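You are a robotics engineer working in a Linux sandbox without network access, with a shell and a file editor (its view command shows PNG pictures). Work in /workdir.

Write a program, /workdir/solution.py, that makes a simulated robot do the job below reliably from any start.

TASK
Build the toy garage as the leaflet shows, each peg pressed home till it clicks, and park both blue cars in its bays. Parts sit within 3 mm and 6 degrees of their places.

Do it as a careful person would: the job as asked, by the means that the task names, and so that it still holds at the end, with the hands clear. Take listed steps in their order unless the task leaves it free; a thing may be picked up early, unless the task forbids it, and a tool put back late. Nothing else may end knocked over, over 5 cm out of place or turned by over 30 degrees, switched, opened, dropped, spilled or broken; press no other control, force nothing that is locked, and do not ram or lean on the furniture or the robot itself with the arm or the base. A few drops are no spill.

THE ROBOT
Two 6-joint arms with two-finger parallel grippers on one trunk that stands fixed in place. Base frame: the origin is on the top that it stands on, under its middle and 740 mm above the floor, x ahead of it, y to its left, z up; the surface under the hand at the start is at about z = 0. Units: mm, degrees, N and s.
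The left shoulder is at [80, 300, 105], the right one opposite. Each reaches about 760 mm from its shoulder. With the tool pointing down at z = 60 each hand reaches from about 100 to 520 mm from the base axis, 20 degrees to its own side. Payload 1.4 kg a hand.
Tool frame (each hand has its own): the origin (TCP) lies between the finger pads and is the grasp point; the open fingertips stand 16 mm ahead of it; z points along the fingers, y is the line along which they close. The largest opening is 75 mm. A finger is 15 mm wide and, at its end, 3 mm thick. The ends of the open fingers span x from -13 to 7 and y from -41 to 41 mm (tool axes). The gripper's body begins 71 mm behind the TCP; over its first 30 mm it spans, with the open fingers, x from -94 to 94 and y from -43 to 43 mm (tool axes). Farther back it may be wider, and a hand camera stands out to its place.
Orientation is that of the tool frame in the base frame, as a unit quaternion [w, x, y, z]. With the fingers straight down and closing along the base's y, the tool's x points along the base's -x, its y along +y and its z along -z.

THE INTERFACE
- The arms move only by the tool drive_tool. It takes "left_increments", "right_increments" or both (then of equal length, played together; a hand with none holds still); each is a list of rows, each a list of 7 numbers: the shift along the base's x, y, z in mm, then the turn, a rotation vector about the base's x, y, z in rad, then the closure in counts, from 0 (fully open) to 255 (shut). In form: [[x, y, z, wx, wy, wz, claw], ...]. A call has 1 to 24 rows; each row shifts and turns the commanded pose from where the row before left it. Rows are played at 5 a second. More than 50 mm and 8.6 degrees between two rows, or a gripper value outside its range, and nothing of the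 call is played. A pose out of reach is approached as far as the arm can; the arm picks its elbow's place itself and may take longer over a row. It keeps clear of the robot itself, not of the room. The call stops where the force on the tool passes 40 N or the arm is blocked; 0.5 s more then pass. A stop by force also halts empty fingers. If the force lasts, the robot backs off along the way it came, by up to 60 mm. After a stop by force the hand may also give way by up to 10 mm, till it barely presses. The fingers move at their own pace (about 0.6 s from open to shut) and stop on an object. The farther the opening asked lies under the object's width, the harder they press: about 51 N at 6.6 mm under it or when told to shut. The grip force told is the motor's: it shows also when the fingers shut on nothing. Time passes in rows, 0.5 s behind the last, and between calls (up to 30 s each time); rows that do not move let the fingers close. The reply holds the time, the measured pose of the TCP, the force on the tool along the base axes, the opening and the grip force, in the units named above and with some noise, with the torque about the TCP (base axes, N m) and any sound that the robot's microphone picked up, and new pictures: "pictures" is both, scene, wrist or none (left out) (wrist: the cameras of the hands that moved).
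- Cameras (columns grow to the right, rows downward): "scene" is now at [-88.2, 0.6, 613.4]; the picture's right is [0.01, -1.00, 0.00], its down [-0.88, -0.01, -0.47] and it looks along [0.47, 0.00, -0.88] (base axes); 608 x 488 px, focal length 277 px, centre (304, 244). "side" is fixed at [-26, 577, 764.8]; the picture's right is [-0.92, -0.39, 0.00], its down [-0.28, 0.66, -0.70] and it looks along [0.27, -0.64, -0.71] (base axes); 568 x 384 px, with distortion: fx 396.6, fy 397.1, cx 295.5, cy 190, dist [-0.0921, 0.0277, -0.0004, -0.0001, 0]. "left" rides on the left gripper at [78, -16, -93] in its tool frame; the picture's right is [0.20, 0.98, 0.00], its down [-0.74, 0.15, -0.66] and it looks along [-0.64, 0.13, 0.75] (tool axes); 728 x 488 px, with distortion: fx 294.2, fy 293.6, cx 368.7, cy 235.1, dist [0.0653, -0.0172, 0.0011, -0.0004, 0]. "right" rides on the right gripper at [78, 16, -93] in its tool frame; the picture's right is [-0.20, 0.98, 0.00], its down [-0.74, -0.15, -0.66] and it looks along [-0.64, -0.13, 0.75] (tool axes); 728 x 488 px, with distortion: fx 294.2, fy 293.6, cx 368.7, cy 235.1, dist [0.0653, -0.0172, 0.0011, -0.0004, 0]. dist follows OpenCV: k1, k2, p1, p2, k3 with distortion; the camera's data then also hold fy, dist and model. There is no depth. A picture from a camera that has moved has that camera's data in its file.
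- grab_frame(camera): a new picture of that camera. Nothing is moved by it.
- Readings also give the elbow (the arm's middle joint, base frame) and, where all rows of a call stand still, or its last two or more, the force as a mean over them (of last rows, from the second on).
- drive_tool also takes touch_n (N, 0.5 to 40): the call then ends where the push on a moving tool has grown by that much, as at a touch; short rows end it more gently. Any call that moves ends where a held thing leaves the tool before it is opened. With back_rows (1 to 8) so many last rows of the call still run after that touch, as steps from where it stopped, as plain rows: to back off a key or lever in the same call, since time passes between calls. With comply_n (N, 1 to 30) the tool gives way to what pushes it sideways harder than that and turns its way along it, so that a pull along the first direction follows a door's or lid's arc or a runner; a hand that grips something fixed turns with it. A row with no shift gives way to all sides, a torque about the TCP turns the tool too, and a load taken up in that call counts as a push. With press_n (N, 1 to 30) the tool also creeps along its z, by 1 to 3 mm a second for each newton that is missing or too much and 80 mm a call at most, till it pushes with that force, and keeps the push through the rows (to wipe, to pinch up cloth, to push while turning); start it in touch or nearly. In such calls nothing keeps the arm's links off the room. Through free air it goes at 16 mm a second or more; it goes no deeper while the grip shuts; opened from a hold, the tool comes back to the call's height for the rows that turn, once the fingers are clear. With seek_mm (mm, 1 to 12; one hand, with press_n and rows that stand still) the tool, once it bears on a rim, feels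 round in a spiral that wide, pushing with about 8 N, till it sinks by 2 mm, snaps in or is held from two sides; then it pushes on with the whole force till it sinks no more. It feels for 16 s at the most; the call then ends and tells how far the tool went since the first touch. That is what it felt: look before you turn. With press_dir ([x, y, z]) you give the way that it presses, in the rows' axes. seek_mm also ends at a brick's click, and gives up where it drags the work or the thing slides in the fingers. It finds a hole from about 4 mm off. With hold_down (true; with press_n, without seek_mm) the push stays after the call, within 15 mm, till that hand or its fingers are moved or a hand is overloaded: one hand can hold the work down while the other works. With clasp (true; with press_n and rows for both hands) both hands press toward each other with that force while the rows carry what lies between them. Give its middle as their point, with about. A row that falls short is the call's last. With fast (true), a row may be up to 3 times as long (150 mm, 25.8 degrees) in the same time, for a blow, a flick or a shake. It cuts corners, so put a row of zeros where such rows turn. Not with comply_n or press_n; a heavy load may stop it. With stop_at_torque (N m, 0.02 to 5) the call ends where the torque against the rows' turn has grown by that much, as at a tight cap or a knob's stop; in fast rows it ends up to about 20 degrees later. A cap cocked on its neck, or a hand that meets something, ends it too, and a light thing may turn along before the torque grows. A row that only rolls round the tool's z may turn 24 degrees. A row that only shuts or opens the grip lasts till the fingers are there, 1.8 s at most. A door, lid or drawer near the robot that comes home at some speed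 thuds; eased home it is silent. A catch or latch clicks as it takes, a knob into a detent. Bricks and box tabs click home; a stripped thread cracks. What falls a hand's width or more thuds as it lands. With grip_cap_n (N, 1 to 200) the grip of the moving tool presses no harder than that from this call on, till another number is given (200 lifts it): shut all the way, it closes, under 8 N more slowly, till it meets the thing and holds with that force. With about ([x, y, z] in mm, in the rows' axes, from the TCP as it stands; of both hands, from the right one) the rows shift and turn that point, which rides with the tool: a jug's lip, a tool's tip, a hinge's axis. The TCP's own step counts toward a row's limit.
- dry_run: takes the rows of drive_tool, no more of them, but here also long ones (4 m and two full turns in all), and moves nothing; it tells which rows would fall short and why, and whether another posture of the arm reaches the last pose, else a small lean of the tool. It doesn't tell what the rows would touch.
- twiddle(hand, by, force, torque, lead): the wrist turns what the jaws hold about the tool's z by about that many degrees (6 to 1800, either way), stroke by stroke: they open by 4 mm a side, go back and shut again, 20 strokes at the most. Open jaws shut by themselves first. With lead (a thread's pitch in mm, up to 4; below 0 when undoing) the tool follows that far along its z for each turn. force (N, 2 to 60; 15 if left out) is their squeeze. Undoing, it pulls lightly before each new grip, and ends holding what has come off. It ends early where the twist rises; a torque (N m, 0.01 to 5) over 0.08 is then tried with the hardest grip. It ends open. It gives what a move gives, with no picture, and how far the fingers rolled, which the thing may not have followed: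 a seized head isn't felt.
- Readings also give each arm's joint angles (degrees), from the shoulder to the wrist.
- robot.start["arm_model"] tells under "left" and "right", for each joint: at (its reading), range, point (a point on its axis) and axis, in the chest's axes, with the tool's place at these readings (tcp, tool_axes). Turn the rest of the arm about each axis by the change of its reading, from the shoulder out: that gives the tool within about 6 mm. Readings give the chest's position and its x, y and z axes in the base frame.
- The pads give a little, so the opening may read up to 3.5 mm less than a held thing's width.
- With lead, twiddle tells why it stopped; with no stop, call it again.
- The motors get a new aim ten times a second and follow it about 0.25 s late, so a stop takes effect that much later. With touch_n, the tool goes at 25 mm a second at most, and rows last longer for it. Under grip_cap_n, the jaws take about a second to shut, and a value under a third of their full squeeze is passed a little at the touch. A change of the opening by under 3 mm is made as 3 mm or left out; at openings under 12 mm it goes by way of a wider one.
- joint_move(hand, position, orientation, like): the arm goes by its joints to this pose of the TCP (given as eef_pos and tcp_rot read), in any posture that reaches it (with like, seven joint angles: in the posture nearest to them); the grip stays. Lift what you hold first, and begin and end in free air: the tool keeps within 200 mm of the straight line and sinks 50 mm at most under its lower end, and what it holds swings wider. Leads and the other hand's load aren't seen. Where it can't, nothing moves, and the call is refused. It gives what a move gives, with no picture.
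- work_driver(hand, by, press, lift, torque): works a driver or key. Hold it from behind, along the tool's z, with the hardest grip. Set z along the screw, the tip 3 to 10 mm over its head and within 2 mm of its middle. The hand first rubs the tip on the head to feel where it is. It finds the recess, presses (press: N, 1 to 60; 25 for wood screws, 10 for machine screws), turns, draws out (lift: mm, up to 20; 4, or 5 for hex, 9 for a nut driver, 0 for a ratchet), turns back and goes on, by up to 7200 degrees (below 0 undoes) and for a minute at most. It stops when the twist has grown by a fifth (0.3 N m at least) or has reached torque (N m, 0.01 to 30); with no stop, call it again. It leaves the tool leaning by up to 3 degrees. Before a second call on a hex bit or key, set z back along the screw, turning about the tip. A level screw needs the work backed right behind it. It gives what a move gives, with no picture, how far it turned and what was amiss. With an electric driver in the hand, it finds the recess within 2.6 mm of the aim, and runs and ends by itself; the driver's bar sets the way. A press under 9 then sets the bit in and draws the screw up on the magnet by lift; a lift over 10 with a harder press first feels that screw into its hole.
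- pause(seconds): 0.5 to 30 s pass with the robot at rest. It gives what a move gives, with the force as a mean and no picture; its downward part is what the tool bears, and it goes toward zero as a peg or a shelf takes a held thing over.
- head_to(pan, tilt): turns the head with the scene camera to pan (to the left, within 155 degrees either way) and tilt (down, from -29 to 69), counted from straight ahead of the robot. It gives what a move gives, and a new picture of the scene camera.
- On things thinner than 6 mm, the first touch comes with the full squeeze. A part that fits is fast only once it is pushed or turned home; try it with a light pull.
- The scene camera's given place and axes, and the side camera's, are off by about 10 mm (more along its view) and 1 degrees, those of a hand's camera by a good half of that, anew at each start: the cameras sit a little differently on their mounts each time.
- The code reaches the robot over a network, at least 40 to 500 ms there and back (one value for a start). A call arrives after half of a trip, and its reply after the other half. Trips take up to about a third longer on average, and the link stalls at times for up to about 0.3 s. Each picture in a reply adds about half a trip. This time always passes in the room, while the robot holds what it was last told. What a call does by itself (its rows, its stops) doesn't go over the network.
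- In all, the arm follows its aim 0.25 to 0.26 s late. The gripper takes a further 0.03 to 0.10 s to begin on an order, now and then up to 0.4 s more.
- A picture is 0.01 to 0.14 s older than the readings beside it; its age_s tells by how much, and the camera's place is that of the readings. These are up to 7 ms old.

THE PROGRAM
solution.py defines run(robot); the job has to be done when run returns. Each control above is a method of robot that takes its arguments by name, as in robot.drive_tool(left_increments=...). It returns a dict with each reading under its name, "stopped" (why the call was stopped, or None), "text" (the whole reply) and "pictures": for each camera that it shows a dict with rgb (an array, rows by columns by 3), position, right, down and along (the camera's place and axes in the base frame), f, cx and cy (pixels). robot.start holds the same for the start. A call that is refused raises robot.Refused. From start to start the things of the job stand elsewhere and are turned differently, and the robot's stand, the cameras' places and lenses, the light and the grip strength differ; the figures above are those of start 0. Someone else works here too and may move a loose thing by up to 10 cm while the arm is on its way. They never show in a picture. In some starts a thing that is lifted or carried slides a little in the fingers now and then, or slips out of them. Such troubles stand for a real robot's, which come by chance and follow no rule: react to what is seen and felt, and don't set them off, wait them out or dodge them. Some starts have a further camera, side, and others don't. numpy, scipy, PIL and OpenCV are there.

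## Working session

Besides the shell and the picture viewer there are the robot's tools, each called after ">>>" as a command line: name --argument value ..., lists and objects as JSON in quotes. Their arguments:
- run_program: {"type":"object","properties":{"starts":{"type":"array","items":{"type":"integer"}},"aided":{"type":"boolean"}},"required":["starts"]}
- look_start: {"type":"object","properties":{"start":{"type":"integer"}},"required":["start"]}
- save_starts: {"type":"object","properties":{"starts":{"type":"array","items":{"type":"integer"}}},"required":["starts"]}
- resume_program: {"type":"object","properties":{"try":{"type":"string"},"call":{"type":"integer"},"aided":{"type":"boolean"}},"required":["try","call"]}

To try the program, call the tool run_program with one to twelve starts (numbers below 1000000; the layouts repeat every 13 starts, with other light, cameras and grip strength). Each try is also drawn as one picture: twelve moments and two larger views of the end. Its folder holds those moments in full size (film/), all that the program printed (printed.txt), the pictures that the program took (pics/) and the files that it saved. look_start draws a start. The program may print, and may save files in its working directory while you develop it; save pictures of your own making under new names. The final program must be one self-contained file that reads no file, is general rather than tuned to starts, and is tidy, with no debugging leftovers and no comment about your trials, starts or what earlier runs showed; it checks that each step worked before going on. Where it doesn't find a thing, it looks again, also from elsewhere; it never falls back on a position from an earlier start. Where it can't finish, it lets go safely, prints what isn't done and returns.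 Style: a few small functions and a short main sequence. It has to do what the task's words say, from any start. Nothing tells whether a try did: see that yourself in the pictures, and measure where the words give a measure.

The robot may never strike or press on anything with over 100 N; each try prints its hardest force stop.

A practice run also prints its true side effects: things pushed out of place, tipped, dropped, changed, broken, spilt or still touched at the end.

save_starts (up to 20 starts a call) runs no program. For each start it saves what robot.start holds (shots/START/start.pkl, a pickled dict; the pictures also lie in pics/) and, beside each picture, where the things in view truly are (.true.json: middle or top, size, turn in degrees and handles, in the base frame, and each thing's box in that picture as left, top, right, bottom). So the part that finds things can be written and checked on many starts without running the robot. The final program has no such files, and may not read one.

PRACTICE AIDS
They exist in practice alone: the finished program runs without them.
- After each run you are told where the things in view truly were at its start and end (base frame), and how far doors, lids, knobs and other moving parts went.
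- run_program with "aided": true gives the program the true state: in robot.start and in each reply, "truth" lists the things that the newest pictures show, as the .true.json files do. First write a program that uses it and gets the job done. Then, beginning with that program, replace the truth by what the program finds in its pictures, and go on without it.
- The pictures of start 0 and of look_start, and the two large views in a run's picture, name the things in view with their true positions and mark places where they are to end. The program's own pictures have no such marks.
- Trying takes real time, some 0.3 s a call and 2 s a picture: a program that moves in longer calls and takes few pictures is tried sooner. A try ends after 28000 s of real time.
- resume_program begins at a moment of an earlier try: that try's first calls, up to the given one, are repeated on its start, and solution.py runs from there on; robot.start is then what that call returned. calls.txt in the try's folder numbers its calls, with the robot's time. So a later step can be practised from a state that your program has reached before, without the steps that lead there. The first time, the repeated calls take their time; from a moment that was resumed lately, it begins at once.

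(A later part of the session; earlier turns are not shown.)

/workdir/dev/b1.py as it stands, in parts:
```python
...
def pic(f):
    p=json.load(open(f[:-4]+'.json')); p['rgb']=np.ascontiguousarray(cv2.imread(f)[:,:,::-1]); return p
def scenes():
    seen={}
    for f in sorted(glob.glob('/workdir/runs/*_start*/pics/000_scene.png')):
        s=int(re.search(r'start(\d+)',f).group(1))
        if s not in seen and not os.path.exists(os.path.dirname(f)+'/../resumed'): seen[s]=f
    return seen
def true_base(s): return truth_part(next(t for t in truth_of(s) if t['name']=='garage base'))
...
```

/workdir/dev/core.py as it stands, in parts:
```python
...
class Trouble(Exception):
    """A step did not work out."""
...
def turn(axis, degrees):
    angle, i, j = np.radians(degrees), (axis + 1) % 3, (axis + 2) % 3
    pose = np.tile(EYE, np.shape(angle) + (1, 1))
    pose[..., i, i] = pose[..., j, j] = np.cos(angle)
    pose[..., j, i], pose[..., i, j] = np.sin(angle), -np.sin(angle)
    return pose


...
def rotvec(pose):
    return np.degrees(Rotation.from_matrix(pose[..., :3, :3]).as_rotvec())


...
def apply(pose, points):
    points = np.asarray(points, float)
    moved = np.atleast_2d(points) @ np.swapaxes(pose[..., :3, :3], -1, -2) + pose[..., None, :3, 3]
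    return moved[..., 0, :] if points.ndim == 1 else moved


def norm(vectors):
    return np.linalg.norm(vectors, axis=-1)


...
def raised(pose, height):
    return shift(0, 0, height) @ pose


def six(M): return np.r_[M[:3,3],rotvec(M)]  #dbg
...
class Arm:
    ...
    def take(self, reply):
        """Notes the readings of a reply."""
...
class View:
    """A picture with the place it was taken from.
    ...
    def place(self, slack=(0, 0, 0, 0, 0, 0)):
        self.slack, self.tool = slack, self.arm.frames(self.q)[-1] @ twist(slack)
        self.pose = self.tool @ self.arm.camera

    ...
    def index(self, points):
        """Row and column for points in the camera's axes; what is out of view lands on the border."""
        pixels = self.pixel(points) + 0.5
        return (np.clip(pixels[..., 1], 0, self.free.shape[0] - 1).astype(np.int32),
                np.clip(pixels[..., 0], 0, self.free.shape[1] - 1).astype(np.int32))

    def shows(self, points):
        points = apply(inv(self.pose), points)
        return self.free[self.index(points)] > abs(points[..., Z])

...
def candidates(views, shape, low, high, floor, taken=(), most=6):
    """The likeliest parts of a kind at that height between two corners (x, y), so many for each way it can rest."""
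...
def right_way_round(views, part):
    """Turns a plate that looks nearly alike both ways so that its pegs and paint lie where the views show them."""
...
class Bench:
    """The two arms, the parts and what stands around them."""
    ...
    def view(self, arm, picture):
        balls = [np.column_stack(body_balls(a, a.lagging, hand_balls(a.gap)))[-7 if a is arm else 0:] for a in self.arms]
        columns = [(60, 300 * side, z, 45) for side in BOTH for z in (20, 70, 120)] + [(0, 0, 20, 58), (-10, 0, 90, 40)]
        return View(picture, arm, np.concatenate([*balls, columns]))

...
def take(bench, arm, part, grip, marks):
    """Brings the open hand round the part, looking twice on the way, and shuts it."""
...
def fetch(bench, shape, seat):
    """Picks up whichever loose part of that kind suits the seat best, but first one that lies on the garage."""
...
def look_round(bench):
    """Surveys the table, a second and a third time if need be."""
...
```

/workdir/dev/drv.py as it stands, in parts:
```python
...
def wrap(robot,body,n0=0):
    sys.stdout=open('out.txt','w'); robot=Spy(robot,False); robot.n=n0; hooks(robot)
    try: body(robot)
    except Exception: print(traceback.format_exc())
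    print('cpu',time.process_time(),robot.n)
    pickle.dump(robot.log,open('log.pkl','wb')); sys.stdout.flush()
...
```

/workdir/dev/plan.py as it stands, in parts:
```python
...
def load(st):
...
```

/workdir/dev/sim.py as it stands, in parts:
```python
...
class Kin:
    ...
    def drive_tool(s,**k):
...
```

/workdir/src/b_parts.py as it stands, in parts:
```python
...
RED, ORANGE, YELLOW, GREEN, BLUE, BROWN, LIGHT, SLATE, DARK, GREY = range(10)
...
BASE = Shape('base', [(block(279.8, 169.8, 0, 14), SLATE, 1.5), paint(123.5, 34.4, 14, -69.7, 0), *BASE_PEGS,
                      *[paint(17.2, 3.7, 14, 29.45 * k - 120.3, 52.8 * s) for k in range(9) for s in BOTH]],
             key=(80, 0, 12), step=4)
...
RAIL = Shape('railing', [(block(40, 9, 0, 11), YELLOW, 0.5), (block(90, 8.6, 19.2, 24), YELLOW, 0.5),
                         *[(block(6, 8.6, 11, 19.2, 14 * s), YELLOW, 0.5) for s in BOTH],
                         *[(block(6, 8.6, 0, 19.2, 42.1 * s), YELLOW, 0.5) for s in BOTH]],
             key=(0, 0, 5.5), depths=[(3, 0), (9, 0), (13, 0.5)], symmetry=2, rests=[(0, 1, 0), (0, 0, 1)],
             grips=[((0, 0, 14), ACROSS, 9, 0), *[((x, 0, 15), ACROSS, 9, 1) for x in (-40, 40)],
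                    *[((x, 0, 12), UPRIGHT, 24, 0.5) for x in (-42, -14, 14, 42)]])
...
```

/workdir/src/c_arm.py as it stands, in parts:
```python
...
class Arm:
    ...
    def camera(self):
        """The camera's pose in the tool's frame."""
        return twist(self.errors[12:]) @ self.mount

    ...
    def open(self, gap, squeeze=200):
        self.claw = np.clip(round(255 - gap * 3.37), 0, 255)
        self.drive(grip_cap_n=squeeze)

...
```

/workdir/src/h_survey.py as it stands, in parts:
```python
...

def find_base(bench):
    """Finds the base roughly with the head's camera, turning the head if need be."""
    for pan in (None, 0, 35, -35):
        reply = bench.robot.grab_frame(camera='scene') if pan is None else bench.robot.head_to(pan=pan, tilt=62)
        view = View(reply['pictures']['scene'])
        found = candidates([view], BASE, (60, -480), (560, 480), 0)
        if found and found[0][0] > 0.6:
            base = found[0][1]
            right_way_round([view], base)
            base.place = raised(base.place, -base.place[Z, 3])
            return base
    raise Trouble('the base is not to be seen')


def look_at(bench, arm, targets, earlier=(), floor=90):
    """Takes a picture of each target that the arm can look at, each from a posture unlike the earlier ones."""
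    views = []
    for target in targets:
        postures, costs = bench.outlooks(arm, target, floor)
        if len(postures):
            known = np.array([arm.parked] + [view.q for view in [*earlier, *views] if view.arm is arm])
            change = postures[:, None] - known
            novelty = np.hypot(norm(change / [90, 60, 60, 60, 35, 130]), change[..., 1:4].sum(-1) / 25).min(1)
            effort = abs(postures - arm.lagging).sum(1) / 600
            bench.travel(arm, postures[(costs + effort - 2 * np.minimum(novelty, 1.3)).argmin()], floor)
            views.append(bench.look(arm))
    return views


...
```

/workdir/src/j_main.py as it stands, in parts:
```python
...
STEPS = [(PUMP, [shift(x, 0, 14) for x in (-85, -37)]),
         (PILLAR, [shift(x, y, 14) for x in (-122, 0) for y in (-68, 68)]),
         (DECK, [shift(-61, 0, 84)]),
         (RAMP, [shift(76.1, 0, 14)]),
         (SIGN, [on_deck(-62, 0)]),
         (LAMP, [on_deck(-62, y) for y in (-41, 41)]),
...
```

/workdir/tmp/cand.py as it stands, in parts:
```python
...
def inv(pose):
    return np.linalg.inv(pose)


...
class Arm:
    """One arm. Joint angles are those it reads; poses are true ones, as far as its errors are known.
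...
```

```bash
cd /workdir/dev; cat > b2.py <<'E'
from b1 import *
def margins(view,part):
    out=[]
    for pose in (part.place, part.place@turn(Z,180)):
        spots=apply(pose,part.shape.middles)
        shades=view.colours[(slice(None),*view.index(apply(inv(view.pose),spots)))]/255
        shades[GREY]=1-shades[part.shape.tint]
        out.append(((shades[part.shape.tints,range(len(spots))]-0.5)*view.shows(spots)*part.shape.stakes).sum())
    return out
for s,f in sorted(scenes().items()):
    v=View(pic(f)); T=true_base(s)
    found=candidates([v],BASE,(60,-480),(560,480),0,most=10)
    b=found[0][1]
    wrong=[a for a,p in found if norm(p.centre-T.centre)>70 or abs(p.pose[:3,0]@T.pose[:3,0])<.9]
    if b.pose[:3,0]@T.pose[:3,0]<0: b.place=b.place@turn(Z,180)
    m=margins(v,b)
    print(s,s%13,'best %.2f wrong %.2f off %.0f yaw %.1f margin %.1f'%(found[0][0],max(wrong+[0]),norm(b.centre-T.centre),rotvec(b.pose@inv(T.pose))[2],m[0]-m[1]),flush=True)
E
python b2.py > ../tmp/b2.txt; cd ../tmp; echo wrong; sort -k6 -n -r b2.txt | head -6; echo off;  sort -k8 -n -r b2.txt | head -6; echo margin; sort -k12 -n b2.txt | head -8; echo yaw; sort -k10 -n b2.txt | sed -n '1,3p;100,102p'
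```

```text
wrong
109 5 best 0.72 wrong 0.53 off 11 yaw 0.8 margin 29.7
87 9 best 0.77 wrong 0.51 off 20 yaw 0.0 margin 34.1
85 7 best 0.75 wrong 0.51 off 19 yaw -0.5 margin 29.7
31 5 best 0.72 wrong 0.51 off 10 yaw -0.7 margin 25.2
73 8 best 0.70 wrong 0.49 off 21 yaw -0.5 margin 26.2
57 5 best 0.72 wrong 0.49 off 15 yaw -1.3 margin 34.0
off
92 1 best 0.67 wrong 0.48 off 35 yaw -0.6 margin 34.4
76 11 best 0.70 wrong 0.43 off 33 yaw -0.2 margin 18.7
118 1 best 0.71 wrong 0.45 off 30 yaw 1.2 margin 33.5
2 2 best 0.64 wrong 0.41 off 27 yaw 1.1 margin 29.9
105 1 best 0.70 wrong 0.48 off 27 yaw 0.8 margin 35.4
112 8 best 0.71 wrong 0.40 off 26 yaw 0.6 margin 32.1
margin
89 11 best 0.67 wrong 0.46 off 19 yaw -0.6 margin 17.5
76 11 best 0.70 wrong 0.43 off 33 yaw -0.2 margin 18.7
11 11 best 0.70 wrong 0.47 off 26 yaw 0.6 margin 19.3
102 11 best 0.67 wrong 0.45 off 13 yaw -0.1 margin 20.1
37 11 best 0.71 wrong 0.43 off 17 yaw -0.2 margin 20.1
108 4 best 0.72 wrong 0.48 off 20 yaw -0.5 margin 20.8
69 4 best 0.72 wrong 0.38 off 13 yaw 0.9 margin 21.1
24 11 best 0.68 wrong 0.40 off 11 yaw -0.1 margin 21.7
yaw
54 2 best 0.63 wrong 0.41 off 22 yaw -1.7 margin 32.5
28 2 best 0.65 wrong 0.40 off 15 yaw -1.6 margin 36.8
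75 10 best 0.67 wrong 0.42 off 11 yaw -1.6 margin 44.0
118 1 best 0.71 wrong 0.45 off 30 yaw 1.2 margin 33.5
64 12 best 0.73 wrong 0.43 off 16 yaw 1.2 margin 26.4
32 6 best 0.62 wrong 0.43 off 19 yaw 1.4 margin 41.5
```

```bash
cd /workdir/dev; cat > b3.py <<'E'
from b1 import *
for s,f in sorted(scenes().items()):
    f=f.replace('scene','side')
    if not os.path.exists(f): continue
    v=View(pic(f)); T=true_base(s)
    found=candidates([v],BASE,(60,-480),(560,480),0)
    if not found: print(s,'none'); continue
    b=found[0][1]; right_way_round([v],b)
    wrong=[a for a,p in found if norm(p.centre-T.centre)>70 or abs(p.pose[:3,0]@T.pose[:3,0])<.9]
    print(s,s%13,'best %.2f wrong %.2f off %.0f yaw %.1f'%(found[0][0],max(wrong+[0]),norm(b.centre-T.centre),rotvec(b.pose@inv(T.pose))[2]),flush=True)
E
python b3.py > ../tmp/b3.txt; cd ../tmp; wc -l b3.txt; sort -k4 -n b3.txt | awk 'NR<=12 || NR%6==0'; echo; sort -k8 -n -r b3.txt | head -12
```

```text
102 b3.txt
13 0 best 0.09 wrong 0.09 off 504 yaw 42.7
65 0 best 0.14 wrong 0.14 off 192 yaw -150.5
36 10 best 0.19 wrong 0.18 off 10 yaw -1.2
56 4 best 0.21 wrong 0.18 off 36 yaw -2.0
80 2 best 0.21 wrong 0.00 off 7 yaw -0.8
94 3 best 0.21 wrong 0.14 off 37 yaw 0.2
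54 2 best 0.22 wrong 0.18 off 10 yaw -0.8
17 4 best 0.23 wrong 0.15 off 18 yaw -1.6
24 11 best 0.24 wrong 0.13 off 31 yaw -0.8
7 7 best 0.24 wrong 0.13 off 23 yaw -1.2
84 6 best 0.24 wrong 0.00 off 12 yaw -0.4
85 7 best 0.25 wrong 0.16 off 10 yaw 178.3
107 3 best 0.29 wrong 0.23 off 12 yaw 3.5
66 1 best 0.31 wrong 0.18 off 37 yaw 179.4
97 6 best 0.36 wrong 0.23 off 15 yaw -0.1
117 0 best 0.40 wrong 0.31 off 16 yaw -0.1
58 6 best 0.41 wrong 0.23 off 19 yaw -0.9
51 12 best 0.43 wrong 0.25 off 19 yaw 0.6
64 12 best 0.45 wrong 0.27 off 3 yaw 0.7
50 11 best 0.47 wrong 0.32 off 30 yaw 0.6
119 2 best 0.49 wrong 0.32 off 18 yaw -0.6
100 9 best 0.51 wrong 0.32 off 10 yaw 0.2
115 11 best 0.52 wrong 0.23 off 4 yaw 0.5
14 1 best 0.54 wrong 0.37 off 14 yaw 0.4
8 8 best 0.55 wrong 0.00 off 10 yaw -0.4
55 3 best 0.56 wrong 0.33 off 11 yaw -1.4
22 9 best 0.59 wrong 0.38 off 14 yaw -0.1

13 0 best 0.09 wrong 0.09 off 504 yaw 42.7
65 0 best 0.14 wrong 0.14 off 192 yaw -150.5
16 3 best 0.27 wrong 0.27 off 89 yaw 89.9
114 10 best 0.29 wrong 0.29 off 76 yaw 90.8
25 12 best 0.39 wrong 0.28 off 57 yaw 1.2
91 0 best 0.30 wrong 0.26 off 46 yaw 0.4
116 12 best 0.41 wrong 0.29 off 44 yaw 0.9
94 3 best 0.21 wrong 0.14 off 37 yaw 0.2
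66 1 best 0.31 wrong 0.18 off 37 yaw 179.4
56 4 best 0.21 wrong 0.18 off 36 yaw -2.0
95 4 best 0.57 wrong 0.00 off 34 yaw 0.0
24 11 best 0.24 wrong 0.13 off 31 yaw -0.8
```

```bash
cd /workdir/tmp; cat > e.py <<'E'
from ed import *
import re
s=open('../src/h_survey.py').read()
a=s.index('def find_base(bench):'); b=s.index('def look_at(')
s=s[:a]+'''def distant_views(robot):
    """Pictures of the table, one at a time: by the head's camera, turned this way and that, and by the side camera."""
    yield View(robot.grab_frame(camera='scene')['pictures']['scene'])
    for pan in (0, 35, -35):
        yield View(robot.head_to(pan=pan, tilt=62)['pictures']['scene'])
    if 'side' in robot.start['pictures']:
        yield View(robot.grab_frame(camera='side')['pictures']['side'])


def find_base(bench):
    """Finds the base roughly: in the first picture that shows it clearly, or else in the one that shows it best."""
    best, base = 0.4, None
    for view in distant_views(bench.robot):
        found = candidates([view], BASE, (60, -480), (560, 480), 0)
        if found and found[0][0] > best:
            best, base = found[0]
            right_way_round([view], base)
        if best > 0.6:
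            break
    if not base:
        raise Trouble('the base is not to be seen')
    base.place = raised(base.place, -base.place[Z, 3])
    return base


'''+s[b:]
open('../src/h_survey.py','w').write(s)
E
python e.py; cd ..; python build.py; grep -n "class Part" -A25 src/*.py | grep -n "__bool__\|__len__"; cat > dev/b4.py <<'E'
from b1 import *
class R:
    def __init__(s,d):
        s.f=iter(sorted(glob.glob(d+'/pics/00[1-4]_scene.png'))); s.d=d; s.start={'pictures':{'side':1}}
    def grab_frame(s,camera): return {'pictures':{camera:pic(next(s.f) if camera=='scene' else s.d+'/pics/000_side.png')}}
    def head_to(s,**k): return s.grab_frame('scene')
class B: robot=R('/workdir/runs/038_start119')
b=find_base(B); T=true_base(119); print(six(b.pose),six(T.pose))
for f in sorted(glob.glob('/workdir/runs/038_start119/pics/00[1-4]_scene.png')):
    fo=candidates([View(pic(f))],BASE,(60,-480),(560,480),0); print([(round(a,2),round(norm(p.centre-T.centre))) for a,p in fo])
E
cd dev; python b4.py; sed -n 1,241p ../src/c_arm.py
```

```text
[403.54 204.34   0.     0.    -0.   -98.43] [393. 190.   0.  -0.  -0. -98.]
[(np.float64(0.57), 19), (np.float64(0.56), 14), (np.float64(0.56), 17), (np.float64(0.47), 21), (np.float64(0.42), 46), (np.float64(0.35), 104)]
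[(np.float64(0.6), 18), (np.float64(0.58), 16), (np.float64(0.44), 17), (np.float64(0.38), 58), (np.float64(0.34), 71), (np.float64(0.25), 175)]
[(np.float64(0.55), 18), (np.float64(0.41), 19), (np.float64(0.38), 62), (np.float64(0.37), 48), (np.float64(0.37), 111), (np.float64(0.36), 66)]
[(np.float64(0.6), 21), (np.float64(0.59), 21), (np.float64(0.49), 15), (np.float64(0.42), 22), (np.float64(0.41), 80), (np.float64(0.33), 134)]
# ---------------------------------------------------------------- the arms

JOINT_AXES = (Z, Y, Y, Y, Z, X)
LINKS = [EYE, shift(20, 0, 105), shift(0, 0, 264) @ turn(Y, -90), shift(245, 0, 60), shift(74), EYE]
FLANGE = shift(166.3, 0, -44) @ turn(Y, 90)
JOINT_LOW, JOINT_HIGH = np.array([[-145, -85, 28, -85, -84, -114], [145, 112, 170, 85, 84, 114]])
SHOULDER = np.eye(6)[1]
LEAN = 20
BACKLASH = np.array([0.15, 0, 0, 0, 0, 0.1])
FRICTION = np.array([0.33, 0.3, 0.27, 0.6, 0.67, 0.58])  # how far a joint without load rests behind its command
JERK = np.array([0.11, 0.15, 0.15, 0.18, 0.12, 0.12])  # how far a small step of a joint may go amiss
TOUCH = 4.5  # a force that tells of contact
STIFFNESS = np.array([80e3, 80e3, 80e3, 10e3, 10e3, 10e3])  # N mm per rad
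JOINT_SETS = np.arange(64)[:, None] >> np.arange(6) & 1
CAMERA_TURN = {1: (-34.34, -27.99, 74.71), -1: (-29.5, -36.21, 96.8)}


def chain(root, q):
    """The frames of the six joints and of the tool."""
    frames = [root]
    for k, (link, axis) in enumerate(zip(LINKS, JOINT_AXES)):
        frames.append(frames[-1] @ link @ turn(axis, q[..., k]))
    return frames[1:] + [frames[-1] @ FLANGE]


def unchain(root, tool):
    """The joint angles for a pose of the tool; NaN where the arm is too short."""
    tool = inv(root) @ tool
    x, z = tool[..., :3, X], tool[..., :3, Z]
    wrist = tool[..., :3, 3] - 44 * x - 166.3 * z
    swing = np.arctan2(wrist[..., Y], wrist[..., X])
    cos, sin = np.cos(swing), np.sin(swing)
    sideways = np.arcsin(np.clip(cos * z[..., Y] - sin * z[..., X], -1, 1))
    pitch = np.arctan2(-z[..., Z], cos * z[..., X] + sin * z[..., Y])
    out, up = norm(wrist[..., :2]) - 20 - 74 * np.cos(pitch), wrist[..., Z] - 105 + 74 * np.sin(pitch)
    forearm = np.hypot(245, 60)
    bend = (out ** 2 + up ** 2 - 264 ** 2 - forearm ** 2) / (2 * 264 * forearm)
    bend = np.arccos(np.where(abs(bend) <= 1, bend, np.nan))
    shoulder = np.arctan2(out, up) - np.arctan2(forearm * np.sin(bend), 264 + forearm * np.cos(bend))
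    elbow = bend + np.arctan2(60, 245)
    across = np.stack([-sin * np.cos(pitch), cos * np.cos(pitch), 0 * pitch], -1)
    upward = np.stack([cos * np.sin(pitch), sin * np.sin(pitch), np.cos(pitch)], -1)
    roll = np.arctan2((np.cross(upward, z) * x).sum(-1), -(upward * x).sum(-1))
    return np.degrees(np.stack([swing, shoulder, elbow, pitch + np.pi / 2 - shoulder - elbow, sideways, roll], -1))


def slack_of(q):
    """Degrees left to the nearest joint limit; negative where there is no such posture."""
    return np.nan_to_num(np.minimum(q - JOINT_LOW, JOINT_HIGH - q), nan=-99).min(-1)


def outreach(q):
    """How far the wrist is ahead of the arm's upright axis, near which the arm cannot be steered."""
    upper, fore, wrist = np.moveaxis(np.radians(np.cumsum(q[..., 1:4], -1)), -1, 0)
    return 20 + 264 * np.sin(upper) + 245 * np.sin(fore) - 60 * np.cos(fore) + 74 * np.sin(wrist)


def jacobian(frames, point):
    """The shift of a point on the tool and the tool's turn, per degree of each joint (joints in rows)."""
    axes = np.stack([frame[..., :3, axis] for frame, axis in zip(frames, JOINT_AXES)], -2)
    levers = point[..., None, :] - np.stack([frame[..., :3, 3] for frame in frames[:6]], -2)
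    return np.concatenate([np.radians(np.cross(axes, levers)), axes], -1)


def strain(frames, point, force):
    """How far each joint's command has to lead, so that the point pushes with that force."""
    return np.degrees(np.degrees(jacobian(frames, point)[..., :3] @ force) / STIFFNESS)


class Arm:
    """One arm. Joint angles are those it reads; poses are true ones, as far as its errors are known.

    errors: the twist of its foot, the offsets of its joints and the twist of its camera about the TCP;
    drift: a further correction, which holds only near the present posture.
    """

    def __init__(self, robot, name, side):
        self.robot, self.name, self.side = robot, name, side
        self.foot = shift(60, 300 * side, 0)
        self.mount = twist([78, -16 * side, -93, *CAMERA_TURN[side]])
        self.errors, self.drift, self.sag, self.rubbing = np.zeros(18), EYE, np.zeros(6), FRICTION
        self.claw, self.heard, self.lagging = 0, '', None
        self.load, self.grasp, self.leeway = None, EYE, 75
        self.take(robot.start)
        self.aim = self.q

    def take(self, reply):
        """Notes the readings of a reply."""
        a, s = reply[self.name + '_joint angles'], -self.side
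        pose = chain(self.foot, np.array([s * a[0], a[1], a[3], a[4], s * (90 - a[5]), s * a[6]]))[-1]
        told = shift(*reply[self.name + '_eef_pos'])
        told[:3, :3] = Rotation.from_quat(np.roll(reply[self.name + '_tcp_rot'], -1)).as_matrix()
        told[:3, :3] = between(pose, told, [0.5])[0, :3, :3]
        self.q = unchain(self.foot, told)
        self.lagging = np.clip(self.q if self.lagging is None else self.lagging, self.q - BACKLASH, self.q + BACKLASH)
        self.gap, self.force = reply[self.name + '_gripper_width'], np.array(reply[self.name + '_ft_force'])
        self.picture = reply['pictures'].get(self.name)

    def frames(self, q):
        return chain(self.drift @ self.foot @ twist(self.errors[:6]), q + self.errors[6:12])

    def solve(self, tool, most_lean=0):
        """The joint angles for a pose. Where the wrist cannot bend so far, the tool leans out by up to so many degrees."""
        root, lean = self.drift @ self.foot @ twist(self.errors[:6]), 0
        q = unchain(root, tool) - self.errors[6:12]
        for _ in range(3 if np.any(most_lean) else 0):
            lean = np.clip(lean + 0.7 * np.nan_to_num(q[..., 3] - JOINT_HIGH[3] + 1), 0, most_lean)
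            swing, leaning = turn(Z, np.nan_to_num(q[..., 0])), tool.copy()
            leaning[..., :3, :3] = (swing @ turn(Y, -lean) @ inv(swing) @ tool)[..., :3, :3]
            q = unchain(root, leaning) - self.errors[6:12]
        return q

    @property
    def pose(self):
        return self.frames(self.lagging)[-1]

    @property
    def camera(self):
        """The camera's pose in the tool's frame."""
        return twist(self.errors[12:]) @ self.mount

    def friction(self, q):
        """How far each joint rests behind its command; the arm's own weight adds to it."""
        frames = chain(self.foot, q)
        return self.rubbing + abs(strain(frames, apply(frames[3], (30, 0, 0)), 28 * UPRIGHT)) * [0, 0.12, 0.12, 0.12, 0, 0]

    def spaced(self, postures, pace):
        """The way through the postures, in steps of at most pace mm; a low pace also keeps the joints slow."""
        way = [postures[0]]
        for q in postures[1:]:
            poses = chain(self.foot, np.linspace(way[-1], q, 9))[-1]
            far = norm(np.diff(poses[:, :3, 3], axis=0)).max() / pace
            turned = norm(rotvec(poses[1:] @ inv(poses[:-1]))).max() / min(7.5, pace / 4)
            count = int(max(8 * far, 8 * turned, abs(q - way[-1]).max() / (pace / 10) ** 2))
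            way += list(np.linspace(way[-1], q, count + 2)[1:])
        return np.array(way)

    def drive(self, aims=(), still=1, beyond=2.7, rehearse=True, **options):
        """Takes the command through these joint angles, up to so far beyond the usual limits, then rests for some rows."""
        way = self.spaced([self.aim, *np.clip(np.reshape(aims, (-1, 6)), JOINT_LOW - beyond, JOINT_HIGH + beyond)], 45)
        way = np.r_[way, np.tile(way[-1], (still, 1))]
        poses = chain(self.foot, way)[-1]
        steps = np.c_[np.diff(poses[:, :3, 3], axis=0), np.radians(rotvec(poses[1:] @ inv(poses[:-1])))]
        for k in range(0, len(steps), 24):
            rows = {self.name + '_increments': [[*map(float, step), int(self.claw)] for step in steps[k:k + 24]]}
            if rehearse and steps[k:k + 24].any() and 'fall short' in self.call('dry_run', **rows)['text']:
                if beyond > 0:
                    return self.drive(way[k + 1:], 0, -0.5, **options)
                raise Trouble(f'the {self.name} arm cannot go that way')
            reply = self.call('drive_tool', **rows, **options)
            self.take(reply)
            self.heard += reply.get('heard', '')
            dbg_drive(self, rows, options, reply)  #dbg
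            if reply['stopped'] or 'out of reach' in reply['text']:
                self.abandon(reply)
            self.aim = way[:k + 25][-1]

    def call(self, control, **arguments):
        try:
            return getattr(self.robot, control)(**arguments)
        except self.robot.Refused as refusal:
            raise Trouble(f'the {self.name} arm refuses: {refusal}')

    def abandon(self, reply):
        """Gives up a move that was cut short, with the command set to where the arm is."""
        self.aim = self.q
        if not reply['stopped']:
            place, rot, joints = (reply[f'{self.name}_{key}'] for key in ('eef_pos', 'tcp_rot', 'joint angles'))
            self.take(self.call('joint_move', hand=self.name, position=place, orientation=rot, like=joints))
        raise Trouble(f'the {self.name} arm was stopped: {reply["stopped"] or "out of reach"}')

    def learn(self, heading):
        """Notes how far the joints that have just run this way rest behind their command."""
        if norm(self.force) < TOUCH:
            surprise = abs(heading) * (self.aim - self.q - self.sag - heading * self.friction(self.q))
            self.sag = self.sag + 0.4 * surprise
            self.rubbing = np.clip(self.rubbing + 0.08 * heading * surprise, FRICTION - 0.3, FRICTION + 0.5)

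    def follow(self, postures, pace):
        """Moves through the postures, each joint's command leading by what its friction and load take."""
        way = self.spaced([self.lagging, *postures], pace)
        heading = np.clip(np.diff(way, axis=0) / 0.05, -1, 1)
        self.drive(way[1:] + self.sag + heading * (self.friction(way[1:]) + BACKLASH), 2)
        self.learn(heading[-1] * (abs(way[-1] - way[-5:][0]) > 0.5))

    def line(self, tool, must=True):
        """Moves straight to a pose, or, unless it must get there, as far toward it as the joints allow."""
        count = int(norm(tool[:3, 3] - self.pose[:3, 3]) / 8) + 1
        way = self.solve(between(self.pose, tool, np.arange(1, count + 1) / count), LEAN)
        way = way[np.minimum.accumulate(slack_of(way)) > -3]
        if must and len(way) < count:
            raise Trouble(f'the {self.name} arm cannot reach so far')
        if len(way):
            self.follow(way, 12)

    def settle(self, tool, point, allowed, slant=(0, 0), tries=3):
        """Works off what friction has left of a move, by those joints that spoil least when they jerk.

        allowed: how far the point (given in the tool's frame) and the turn may be off, along the world's axes;
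        slant: the shift along x and y that may go with each mm of height.
        """
        gauge = np.diag(1 / np.array(allowed, float))
        gauge[Z, :2] = -np.divide(slant, allowed[:2])
        for _ in range(tries):
            here = apply(self.pose, point)
            miss = np.r_[apply(tool, point) - here, rotvec(tool @ inv(self.pose))] @ gauge
            slopes = jacobian(self.frames(self.lagging), here) @ gauge * JOINT_SETS[..., None]
            steps = np.linalg.solve(slopes @ slopes.swapaxes(1, 2) + 0.02 * np.eye(6), (slopes @ miss)[..., None])[..., 0]
            jerks = JERK * [1, 1, max(1, (75 / self.q[2]) ** 2), 1, 1, 1]
            left = ((miss - (steps[:, None] @ slopes)[:, 0]) ** 2).sum(1) + (slopes ** 2).sum(2) @ jerks ** 2
            if left[0] < max(1, left.min() + 0.3) or norm(self.force) > TOUCH:
                break
            step = steps[left.argmin()]
            heading = np.sign(step)
            step = step + (self.lagging - self.q + heading * BACKLASH) * abs(heading)
            lead, before = self.aim - self.q - self.sag, self.q
            taut = self.q + self.sag + heading * np.maximum(self.friction(self.q), heading * lead)
            self.drive([taut, taut + step / 2, taut + step], 3)
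            self.learn(heading * (heading * (self.q - before) > 0.25))

    def relax(self):
        self.drive([self.q + self.sag])

    def open(self, gap, squeeze=200):
        self.claw = np.clip(round(255 - gap * 3.37), 0, 255)
        self.drive(grip_cap_n=squeeze)

    def shut(self, widest):
        """Shuts the fingers slowly and lightly, then hard, unless they have met something wider than that."""
        for squeeze in (6, 200, 200, 200):
            before = self.gap
            self.open(0, squeeze)
            dbg('    shut', self.gap, self.force)  #dbg
            if self.gap > widest or squeeze > 6 and self.gap > before - 0.5:
                break

    def forget(self):
        """Drops what holds only near the present posture. A lasting lag means that the command has crept."""
        self.drift, self.aim, self.sag = EYE, self.aim - 0.15 * self.sag, 0.85 * self.sag
```

```bash
cd /workdir; cat > dev/b5.py <<'E'
from dv import *
d,a,b,h=sys.argv[1],int(sys.argv[2]),int(sys.argv[3]),sys.argv[4]
log=pickle.load(open(f'/workdir/runs/{d}/log.pkl','rb'))
for i in range(a,b):
    n,k,r=log[i]
    if n=='drive_tool': print(i,r['clock'],len(k.get(h+'_increments',[])),r[h+'_eef_pos'],r[h+'_ft_force'],r[h+'_gripper_width'],r[h+'_grip_force'],r.get('heard',''))
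E
cd dev; python b5.py 037_start100 1008 1030 right; echo; python b5.py 037_start106 1138 1156 left; grep -n "RAIL = " -A8 ../src/b_parts.py; python - <<'E'
import pickle,glob
for d in sorted(glob.glob('/workdir/runs/037_start*')):
    log=pickle.load(open(d+'/log.pkl','rb'))
    import collections
    g=collections.defaultdict(list)
    for n,k,r in log:
        if n=='drive_tool':
            for h in ('left','right'):
                if r[h+'_grip_force']>15: g[h,round(r[h+'_gripper_width']/3)*3].append(r[h+'_grip_force'])
    print(d[-9:],{k:round(sum(v)/len(v)) for k,v in sorted(g.items()) if len(v)>8})
E
```

```text
1008 1319.9 6 [294.7, -137.7, 127.8] [-2.1, -1.1, 0.2] 8.8 8.1 
1010 1321.9 6 [297.3, -136.7, 126.9] [-1.7, -1.1, -0.9] 8.8 7.9 
1012 1323.9 6 [296.0, -138.2, 127.3] [2.7, 1.4, 1.4] 8.8 7.5 
1014 1325.9 6 [296.2, -138.2, 127.1] [0.7, 0.0, 0.6] 8.8 7.7 
1016 1328.0 7 [295.7, -136.7, 118.6] [-0.6, -0.9, 0.7] 8.8 7.9 
1018 1329.8 5 [294.9, -136.5, 118.4] [2.1, 0.4, 2.3] 8.8 8.2 
1019 1331.1 3 [296.2, -137.1, 116.3] [0.8, -0.1, 7.2] 8.8 7.8 
1020 1332.3 3 [296.9, -136.8, 110.6] [-0.7, -1.3, 10.6] 8.7 8.8 
1021 1333.5 3 [297.3, -136.9, 109.8] [-1.3, -0.8, 16.0] 8.8 8.7 
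1022 1334.8 3 [297.9, -136.0, 106.8] [-2.4, -1.8, 17.2] 8.8 8.3 
1023 1336.0 3 [298.1, -135.7, 104.8] [-0.1, -0.7, 22.5] 8.8 8.1 
1024 1337.3 3 [298.4, -135.7, 103.4] [-1.5, -0.4, 25.3] 8.8 7.8 
1025 1338.5 3 [297.1, -136.3, 100.3] [-0.4, -1.3, 27.2] 8.8 8.9 
1026 1339.8 3 [296.6, -136.0, 108.6] [-0.1, -1.1, 0.4] 8.8 8.1 
1028 1341.3 4 [296.7, -137.0, 115.1] [-0.7, -0.6, -0.1] 8.8 8.7 

1138 1828.5 6 [471.7, 235.7, 125.1] [-0.8, 0.0, -0.8] 8.8 7.1 
1140 1831.3 7 [471.6, 235.2, 121.1] [-3.9, 0.1, 1.4] 8.8 7.2 
1142 1836.4 18 [472.7, 235.0, 116.7] [-2.6, 0.6, -0.2] 8.8 7.4 
1144 1838.6 4 [472.7, 237.2, 118.2] [3.5, -1.3, 2.5] 8.8 7.3 
1145 1840.2 3 [472.7, 236.5, 115.2] [-1.8, 0.2, 8.1] 8.8 7.1 
1146 1842.2 3 [472.7, 236.1, 106.3] [-0.2, -0.7, 11.1] 8.5 52.1 
1147 1843.8 3 [472.6, 235.9, 105.2] [-0.9, 0.6, 16.1] 8.5 52.0 
1148 1845.4 3 [472.4, 235.8, 104.2] [-0.2, 1.1, 21.5] 8.5 52.0 
1149 1846.9 3 [471.6, 236.2, 102.4] [0.7, -0.5, 24.6] 8.5 52.0 
1150 1848.5 3 [471.2, 236.1, 97.7] [0.3, 0.0, 27.2] 8.5 52.2 
1151 1850.1 3 [471.2, 235.9, 96.9] [0.1, -0.3, 30.5] 8.5 52.1 
1152 1851.8 4 [472.7, 236.4, 109.6] [0.2, -0.1, 0.6] 8.5 52.0 
1154 1854.1 4 [474.7, 235.2, 115.9] [-3.4, 0.4, -1.0] 8.5 52.4 
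165:RAIL = Shape('railing', [(block(40, 9, 0, 11), YELLOW, 0.5), (block(90, 8.6, 19.2, 24), YELLOW, 0.5),
166-                         *[(block(6, 8.6, 11, 19.2, 14 * s), YELLOW, 0.5) for s in BOTH],
167-                         *[(block(6, 8.6, 0, 19.2, 42.1 * s), YELLOW, 0.5) for s in BOTH]],
168-             key=(0, 0, 5.5), depths=[(3, 0), (9, 0), (13, 0.5)], symmetry=2, rests=[(0, 1, 0), (0, 0, 1)],
169-             grips=[((0, 0, 14), ACROSS, 9, 0), *[((x, 0, 15), ACROSS, 9, 1) for x in (-40, 40)],
170-                    *[((x, 0, 12), UPRIGHT, 24, 0.5) for x in (-42, -14, 14, 42)]])
171-CAR = Shape('car', [(prism([(-33, 4), (33, 4), (33, 17), (-13.8, 17.4), (-33, 14)], 29.3), BLUE, 2),
172-                    (prism([(-11, 17), (25, 17), (13, 25), (-4, 25)], 23.8), DARK, 1),
173-                    (block(19, 25.2, 25, 26, 4.4), YELLOW, 0.4),
_start100 {('left', 9): 59, ('left', 15): 60, ('left', 24): 56, ('left', 30): 57, ('left', 48): 56, ('right', 3): 60, ('right', 12): 58, ('right', 15): 60, ('right', 18): 60, ('right', 21): 55, ('right', 24): 55, ('right', 30): 57}
_start102 {('left', 9): 51, ('left', 18): 51, ('left', 21): 47, ('left', 24): 48, ('left', 27): 48, ('left', 33): 46, ('right', 3): 51, ('right', 9): 50, ('right', 12): 51, ('right', 15): 48, ('right', 18): 49, ('right', 21): 47, ('right', 24): 48, ('right', 30): 47, ('right', 45): 49, ('right', 48): 49}
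_start106 {('left', 9): 48, ('left', 12): 52, ('left', 15): 46, ('left', 18): 52, ('left', 21): 48, ('left', 27): 48, ('left', 30): 49, ('left', 48): 49, ('right', 18): 52, ('right', 21): 48, ('right', 24): 48, ('right', 48): 50}
7_start90 {('left', 21): 55, ('left', 24): 54, ('left', 27): 54, ('right', 9): 58, ('right', 12): 58, ('right', 15): 50, ('right', 18): 59, ('right', 21): 54, ('right', 24): 59, ('right', 30): 58, ('right', 48): 55, ('right', 63): 57}
7_start91 {('left', 9): 41, ('left', 15): 46, ('left', 48): 47, ('right', 9): 51, ('right', 12): 50, ('right', 15): 46, ('right', 18): 50, ('right', 21): 47, ('right', 24): 47, ('right', 30): 47}
7_start92 {('left', 9): 52, ('left', 12): 53, ('left', 18): 52, ('left', 21): 49, ('left', 27): 50, ('left', 30): 52, ('left', 48): 51, ('left', 66): 50, ('right', 12): 53, ('right', 15): 45, ('right', 18): 53, ('right', 24): 50, ('right', 45): 50}
7_start94 {('left', 9): 51, ('left', 12): 59, ('left', 15): 59, ('left', 18): 59, ('left', 21): 54, ('left', 24): 54, ('left', 27): 54, ('left', 30): 56, ('left', 45): 55, ('left', 48): 56, ('right', 12): 59, ('right', 18): 58, ('right', 21): 55, ('right', 24): 54, ('right', 27): 56, ('right', 33): 53}
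7_start95 {('left', 3): 59, ('left', 9): 52, ('left', 12): 59, ('left', 15): 49, ('left', 18): 59, ('left', 21): 56, ('left', 27): 56, ('left', 30): 55, ('left', 48): 57, ('right', 12): 59, ('right', 18): 59, ('right', 21): 55, ('right', 24): 54, ('right', 27): 53}
7_start96 {('left', 3): 59, ('left', 9): 41, ('left', 12): 59, ('left', 15): 59, ('left', 18): 59, ('left', 21): 55, ('left', 27): 55, ('left', 30): 56, ('left', 48): 56, ('left', 63): 54, ('right', 9): 58, ('right', 12): 52, ('right', 18): 59, ('right', 30): 55, ('right', 45): 57}
7_start97 {('left', 9): 46, ('left', 12): 51, ('left', 15): 51, ('left', 18): 51, ('left', 27): 50, ('left', 30): 49, ('left', 39): 50, ('left', 48): 48, ('right', 18): 51, ('right', 24): 48, ('right', 45): 49, ('right', 48): 48}
```

```bash
cd /workdir/dev; cat > b6.py <<'E'
from dv import *
for d in sorted(glob.glob('/workdir/runs/'+sys.argv[1]+'_start*')):
    log=pickle.load(open(d+'/log.pkl','rb'))
    for i,(n,k,r) in enumerate(log):
        if n=='drive_tool' and k.get('grip_cap_n')==6:
            h='left' if 'left_increments' in k else 'right'
            seq=[]; j=i
            while j<len(log) and (log[j][0]=='dry_run' or h+'_increments' not in log[j][1] or log[j][1][h+'_increments'][0][6]==255):
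                if h+'_increments' in log[j][1] and log[j][0]=='drive_tool': seq.append((log[j][2][h+'_gripper_width'],log[j][2][h+'_grip_force'],log[j][1].get('grip_cap_n'),log[j][2]['clock']))
                j+=1
            caps=[s for s in seq if s[2]]
            rest=[s[1] for s in seq if not s[2]]
            print(d[-8:],i,h,'last %.0f'%caps[-1][1],' '.join('%.1f/%.0f'%s[:2] for s in caps),'| later',np.round(np.percentile(rest,[0,50,100])) if rest else '')
E
python b6.py 037 > ../tmp/b6.txt; python b6.py 035 >> ../tmp/b6.txt; wc -l ../tmp/b6.txt; awk '$5<35' ../tmp/b6.txt | head -70; echo; awk '$5>=35 && $6+0<13' ../tmp/b6.txt | head -30
```

```text
503 ../tmp/b6.txt
start100 988 right last 8 8.8/8 8.8/8 | later [8. 8. 9.]
start100 1167 right last 6 8.8/7 8.8/6 | later [ 6.  6. 60.]
start100 1271 left last 7 8.8/7 8.8/7 | later [ 7.  7. 60.]
start102 1225 right last 6 8.8/6 8.8/6 | later [ 6.  7. 52.]
start106 1108 left last 7 8.8/7 8.8/7 | later [ 7. 52. 52.]
start106 1393 left last 10 8.6/10 8.6/10 | later [10. 10. 11.]
_start90 995 right last 10 8.7/10 8.7/10 | later [10. 10. 59.]
_start90 1110 right last 8 8.7/8 8.7/8 | later [ 8.  8. 59.]
_start91 917 left last 32 7.9/32 7.9/32 | later [31. 32. 32.]
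_start92 1331 left last 9 8.7/9 8.7/9 | later [ 9.  9. 53.]
_start92 1416 left last 10 8.7/10 8.7/10 | later [ 9. 10. 53.]
_start94 1531 left last 9 9.0/8 9.0/9 | later [ 8.  8. 60.]
_start95 327 left last 3 0.0/3 0.0/3 | later 
_start95 1286 left last 31 8.3/30 8.3/31 | later [30. 30. 31.]
_start96 1392 left last 28 8.4/29 8.4/28 | later [28. 28. 29.]
_start82 1170 left last 10 8.7/10 8.7/10 | later [ 9. 10. 12.]
_start82 1266 left last 7 8.7/7 8.7/7 | later [ 6.  7. 60.]
_start85 1104 left last 6 8.7/6 8.7/6 | later [ 5.  6. 53.]
_start86 1473 left last 31 8.1/31 8.1/31 | later [30. 31. 32.]
_start87 658 right last 8 3.8/7 3.8/8 | later [ 7.  7. 60.]
_start87 1106 right last 9 8.8/8 8.8/9 | later [ 8.  8. 60.]
_start87 1212 left last 7 9.0/6 9.0/7 | later [ 5.  6. 60.]
_start88 1113 left last 7 8.6/8 8.6/7 | later [ 7.  8. 59.]
_start88 1206 left last 26 8.3/25 8.3/26 | later [25. 25. 26.]
_start89 1266 right last 34 8.4/34 8.4/34 | later [34. 34. 35.]
_start89 1389 right last 7 8.7/6 8.7/7 | later [ 6.  6. 52.]

start100 477 left last 60 9.6/28 9.4/60 | later [59. 60. 60.]
start100 612 right last 60 3.0/60 3.0/60 | later [60. 60. 61.]
start102 653 right last 51 9.5/27 9.5/51 | later [51. 51. 52.]
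start102 683 left last 50 9.9/6 9.2/50 9.2/50 | later [51. 51. 51.]
start102 717 right last 49 9.9/6 9.2/49 9.2/49 | later [48. 49. 50.]
start102 899 right last 51 3.7/9 3.1/51 3.1/51 | later [51. 51. 51.]
start102 1340 right last 51 8.8/5 8.2/51 8.2/51 | later [51. 51. 51.]
start106 598 left last 52 9.5/28 9.2/52 | later [52. 52. 53.]
start106 1276 left last 36 8.5/36 8.5/36 | later [35. 36. 36.]
_start90 616 right last 59 9.5/32 9.1/59 | later [58. 59. 59.]
_start90 739 right last 59 12.9/7 12.2/58 12.2/59 | later [59. 59. 60.]
_start91 464 left last 51 9.6/24 9.2/51 | later [51. 51. 52.]
_start91 580 right last 51 12.9/26 12.5/51 | later [51. 51. 51.]
_start91 831 right last 51 8.9/4 8.2/51 8.2/51 | later [50. 51. 51.]
_start92 860 left last 53 9.4/28 9.2/53 | later [53. 53. 54.]
_start92 998 right last 53 12.9/5 12.4/53 12.4/53 | later [53. 53. 54.]
_start94 791 left last 59 9.6/33 9.3/59 | later [58. 59. 59.]
_start94 1009 right last 59 12.8/7 12.5/59 | later [59. 59. 60.]
_start94 1642 left last 40 8.3/40 8.3/40 | later [40. 40. 41.]
_start95 708 left last 59 9.4/30 9.2/59 | later [59. 59. 60.]
_start95 913 left last 59 3.7/10 3.0/59 3.0/59 | later [58. 59. 59.]
_start95 1395 left last 60 9.0/4 8.3/59 8.3/60 | later [58. 59. 59.]
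_start96 766 left last 59 9.6/32 9.2/59 | later [59. 59. 60.]
_start96 794 right last 59 9.6/32 9.2/59 | later [58. 59. 60.]
_start96 987 left last 59 3.6/10 3.0/59 3.0/59 | later [58. 59. 59.]
_start96 1441 left last 40 8.4/41 8.4/40 | later [40. 41. 41.]
_start97 569 left last 51 9.4/27 9.1/51 | later [50. 51. 52.]
_start97 771 left last 51 12.9/6 12.2/51 12.2/51 | later [50. 51. 52.]
_start97 1070 left last 51 8.8/5 8.0/51 8.0/51 | later [50. 51. 52.]
_start97 1173 left last 35 8.4/35 8.4/35 | later [34. 35. 35.]
```

```bash
cd /workdir; cat > solution.py <<'E'
import sys; sys.path.insert(0,'/workdir/dev')
from drv import *
def body(robot):
    bench=Bench(robot); look_round(bench)
    def shut(arm,widest):
        def go(claw,rows=1,**k):
            r=robot.drive_tool(**{arm.name+'_increments':[[0,0,0,0,0,0,int(claw)]]*rows},**k); arm.take(r)
            return '%.1f/%.0f'%(r[arm.name+'_gripper_width'],r[arm.name+'_grip_force'])
        c=lambda gap: round(255-gap*3.37)
        variants={'same':lambda:[go(255,grip_cap_n=200),go(255,3)],
          'cap100':lambda:[go(255,grip_cap_n=100),go(255,grip_cap_n=40),go(255,grip_cap_n=200)],
          '250':lambda:[go(250,grip_cap_n=200),go(255)],
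          'half':lambda:[go(c(4.5),grip_cap_n=200),go(255)],
          'atgap':lambda:[go(c(arm.gap),grip_cap_n=200),go(255)],
          'gap+4':lambda:[go(c(arm.gap+4),grip_cap_n=200),go(255),go(255)],
          'gap+6':lambda:[go(c(arm.gap+6),grip_cap_n=200),go(255),go(255)]}
        for rep in range(3):
            for name,f in variants.items():
                go(c(widest+5+5*rep),grip_cap_n=200)
                print('EXP',name,go(255,grip_cap_n=6),f(),flush=True)
        raise SystemError
    Arm.shut=shut
    fetch(bench,RAIL,core.STEPS[-1][1][0])
def run(robot): wrap(robot,body)
E
```

```text
(no output)
```

>>> run_program --starts '[96,119]' --aided true

```text
start 96: the program ran to its end; ended at 345 s after 206 calls; force stops 0; side effects: garage fence is still touched; picture: runs/039_start96/film.png
truly, at the start (base frame, mm): garage base middle [311.0, 198.0, 12.0], turned -176.0 degrees; parking deck middle [384.0, 490.0, 25.0], turned 83.0 degrees; mini coupe middle [240.0, -50.0, 17.0], turned -90.0 degrees; mini coupe middle [246.0, -187.0, 17.0], turned 11.0 degrees; fuel pump middle [277.0, 41.0, 8.0], turned -106.0 degrees; fuel pump middle [315.0, -155.0, 12.0], turned -86.0 degrees; pillar middle [465.0, -18.0, 45.0], turned -90.0 degrees; pillar middle [465.0, -76.0, 45.0], turned -90.0 degrees; pillar middle [465.0, -134.0, 45.0], turned -90.0 degrees; pillar middle [465.0, -192.0, 45.0], turned -90.0 degrees; garage ramp middle [228.0, 510.0, 45.0], turned -85.0 degrees; lamp post middle [400.0, -18.0, 38.0], turned -90.0 degrees; lamp post middle [400.0, -76.0, 38.0], turned -90.0 degrees; parking sign middle [330.0, -192.0, 36.0], turned -90.0 degrees; railing middle [342.0, -70.0, 16.0], turned -90.0 degrees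; railing middle [294.0, -70.0, 16.0], turned -90.0 degrees
truly, at the end (base frame, mm): garage base middle [311.0, 198.0, 12.0], turned -176.0 degrees; parking deck middle [384.0, 490.0, 25.0], turned 83.0 degrees; mini coupe middle [240.0, -50.0, 17.0], turned -90.0 degrees; mini coupe middle [246.0, -187.0, 17.0], turned 11.0 degrees; fuel pump middle [277.0, 41.0, 8.0], turned -106.0 degrees; fuel pump middle [315.0, -155.0, 12.0], turned -86.0 degrees; pillar middle [465.0, -18.0, 45.0], turned -90.0 degrees; pillar middle [465.0, -76.0, 45.0], turned -90.0 degrees; pillar middle [465.0, -134.0, 45.0], turned -90.0 degrees; pillar middle [465.0, -192.0, 45.0], turned -90.0 degrees; garage ramp middle [228.0, 510.0, 45.0], turned -85.0 degrees; lamp post middle [400.0, -18.0, 38.0], turned -90.0 degrees; lamp post middle [400.0, -76.0, 38.0], turned -90.0 degrees; parking sign middle [330.0, -192.0, 36.0], turned -90.0 degrees; railing middle [342.0, -70.0, 16.0], turned -90.0 degrees; railing middle [294.0, -69.0, 16.0], turned -90.0 degrees

start 119: the program ran to its end; ended at 317 s after 206 calls; force stops 0; side effects: garage fence is still touched; picture: runs/039_start119/film.png
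truly, at the start (base frame, mm): garage base middle [393.0, 190.0, 12.0], turned -98.0 degrees; parking deck middle [400.0, 490.0, 25.0], turned -90.0 degrees; mini coupe middle [240.0, -50.0, 17.0], turned -90.0 degrees; mini coupe middle [263.0, -195.0, 17.0], turned -32.0 degrees; fuel pump middle [385.0, -121.0, 12.0], turned -178.0 degrees; fuel pump middle [412.0, -214.0, 13.0], turned 94.0 degrees; pillar middle [465.0, -18.0, 45.0], turned -90.0 degrees; pillar middle [465.0, -76.0, 45.0], turned -90.0 degrees; pillar middle [465.0, -134.0, 45.0], turned -90.0 degrees; pillar middle [465.0, -192.0, 45.0], turned -90.0 degrees; garage ramp middle [252.0, 516.0, 28.0], turned -77.0 degrees; lamp post middle [400.0, -18.0, 38.0], turned -90.0 degrees; lamp post middle [400.0, -76.0, 38.0], turned -90.0 degrees; parking sign middle [330.0, -192.0, 36.0], turned -90.0 degrees; railing middle [202.0, 40.0, 5.0], turned -1.0 degrees; railing middle [220.0, -126.0, 9.0], turned 100.0 degrees
truly, at the end (base frame, mm): garage base middle [393.0, 190.0, 12.0], turned -98.0 degrees; parking deck middle [400.0, 490.0, 25.0], turned -90.0 degrees; mini coupe middle [240.0, -50.0, 17.0], turned -90.0 degrees; mini coupe middle [263.0, -195.0, 17.0], turned -32.0 degrees; fuel pump middle [385.0, -121.0, 12.0], turned -178.0 degrees; fuel pump middle [412.0, -214.0, 13.0], turned 94.0 degrees; pillar middle [465.0, -18.0, 45.0], turned -90.0 degrees; pillar middle [465.0, -76.0, 45.0], turned -90.0 degrees; pillar middle [465.0, -134.0, 45.0], turned -90.0 degrees; pillar middle [465.0, -192.0, 45.0], turned -90.0 degrees; garage ramp middle [252.0, 516.0, 28.0], turned -77.0 degrees; lamp post middle [400.0, -18.0, 38.0], turned -90.0 degrees; lamp post middle [400.0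, -76.0, 38.0], turned -90.0 degrees; parking sign middle [330.0, -192.0, 36.0], turned -90.0 degrees; railing middle [202.0, 41.0, 5.0], turned -1.0 degrees; railing middle [220.0, -126.0, 9.0], turned 100.0 degrees
```

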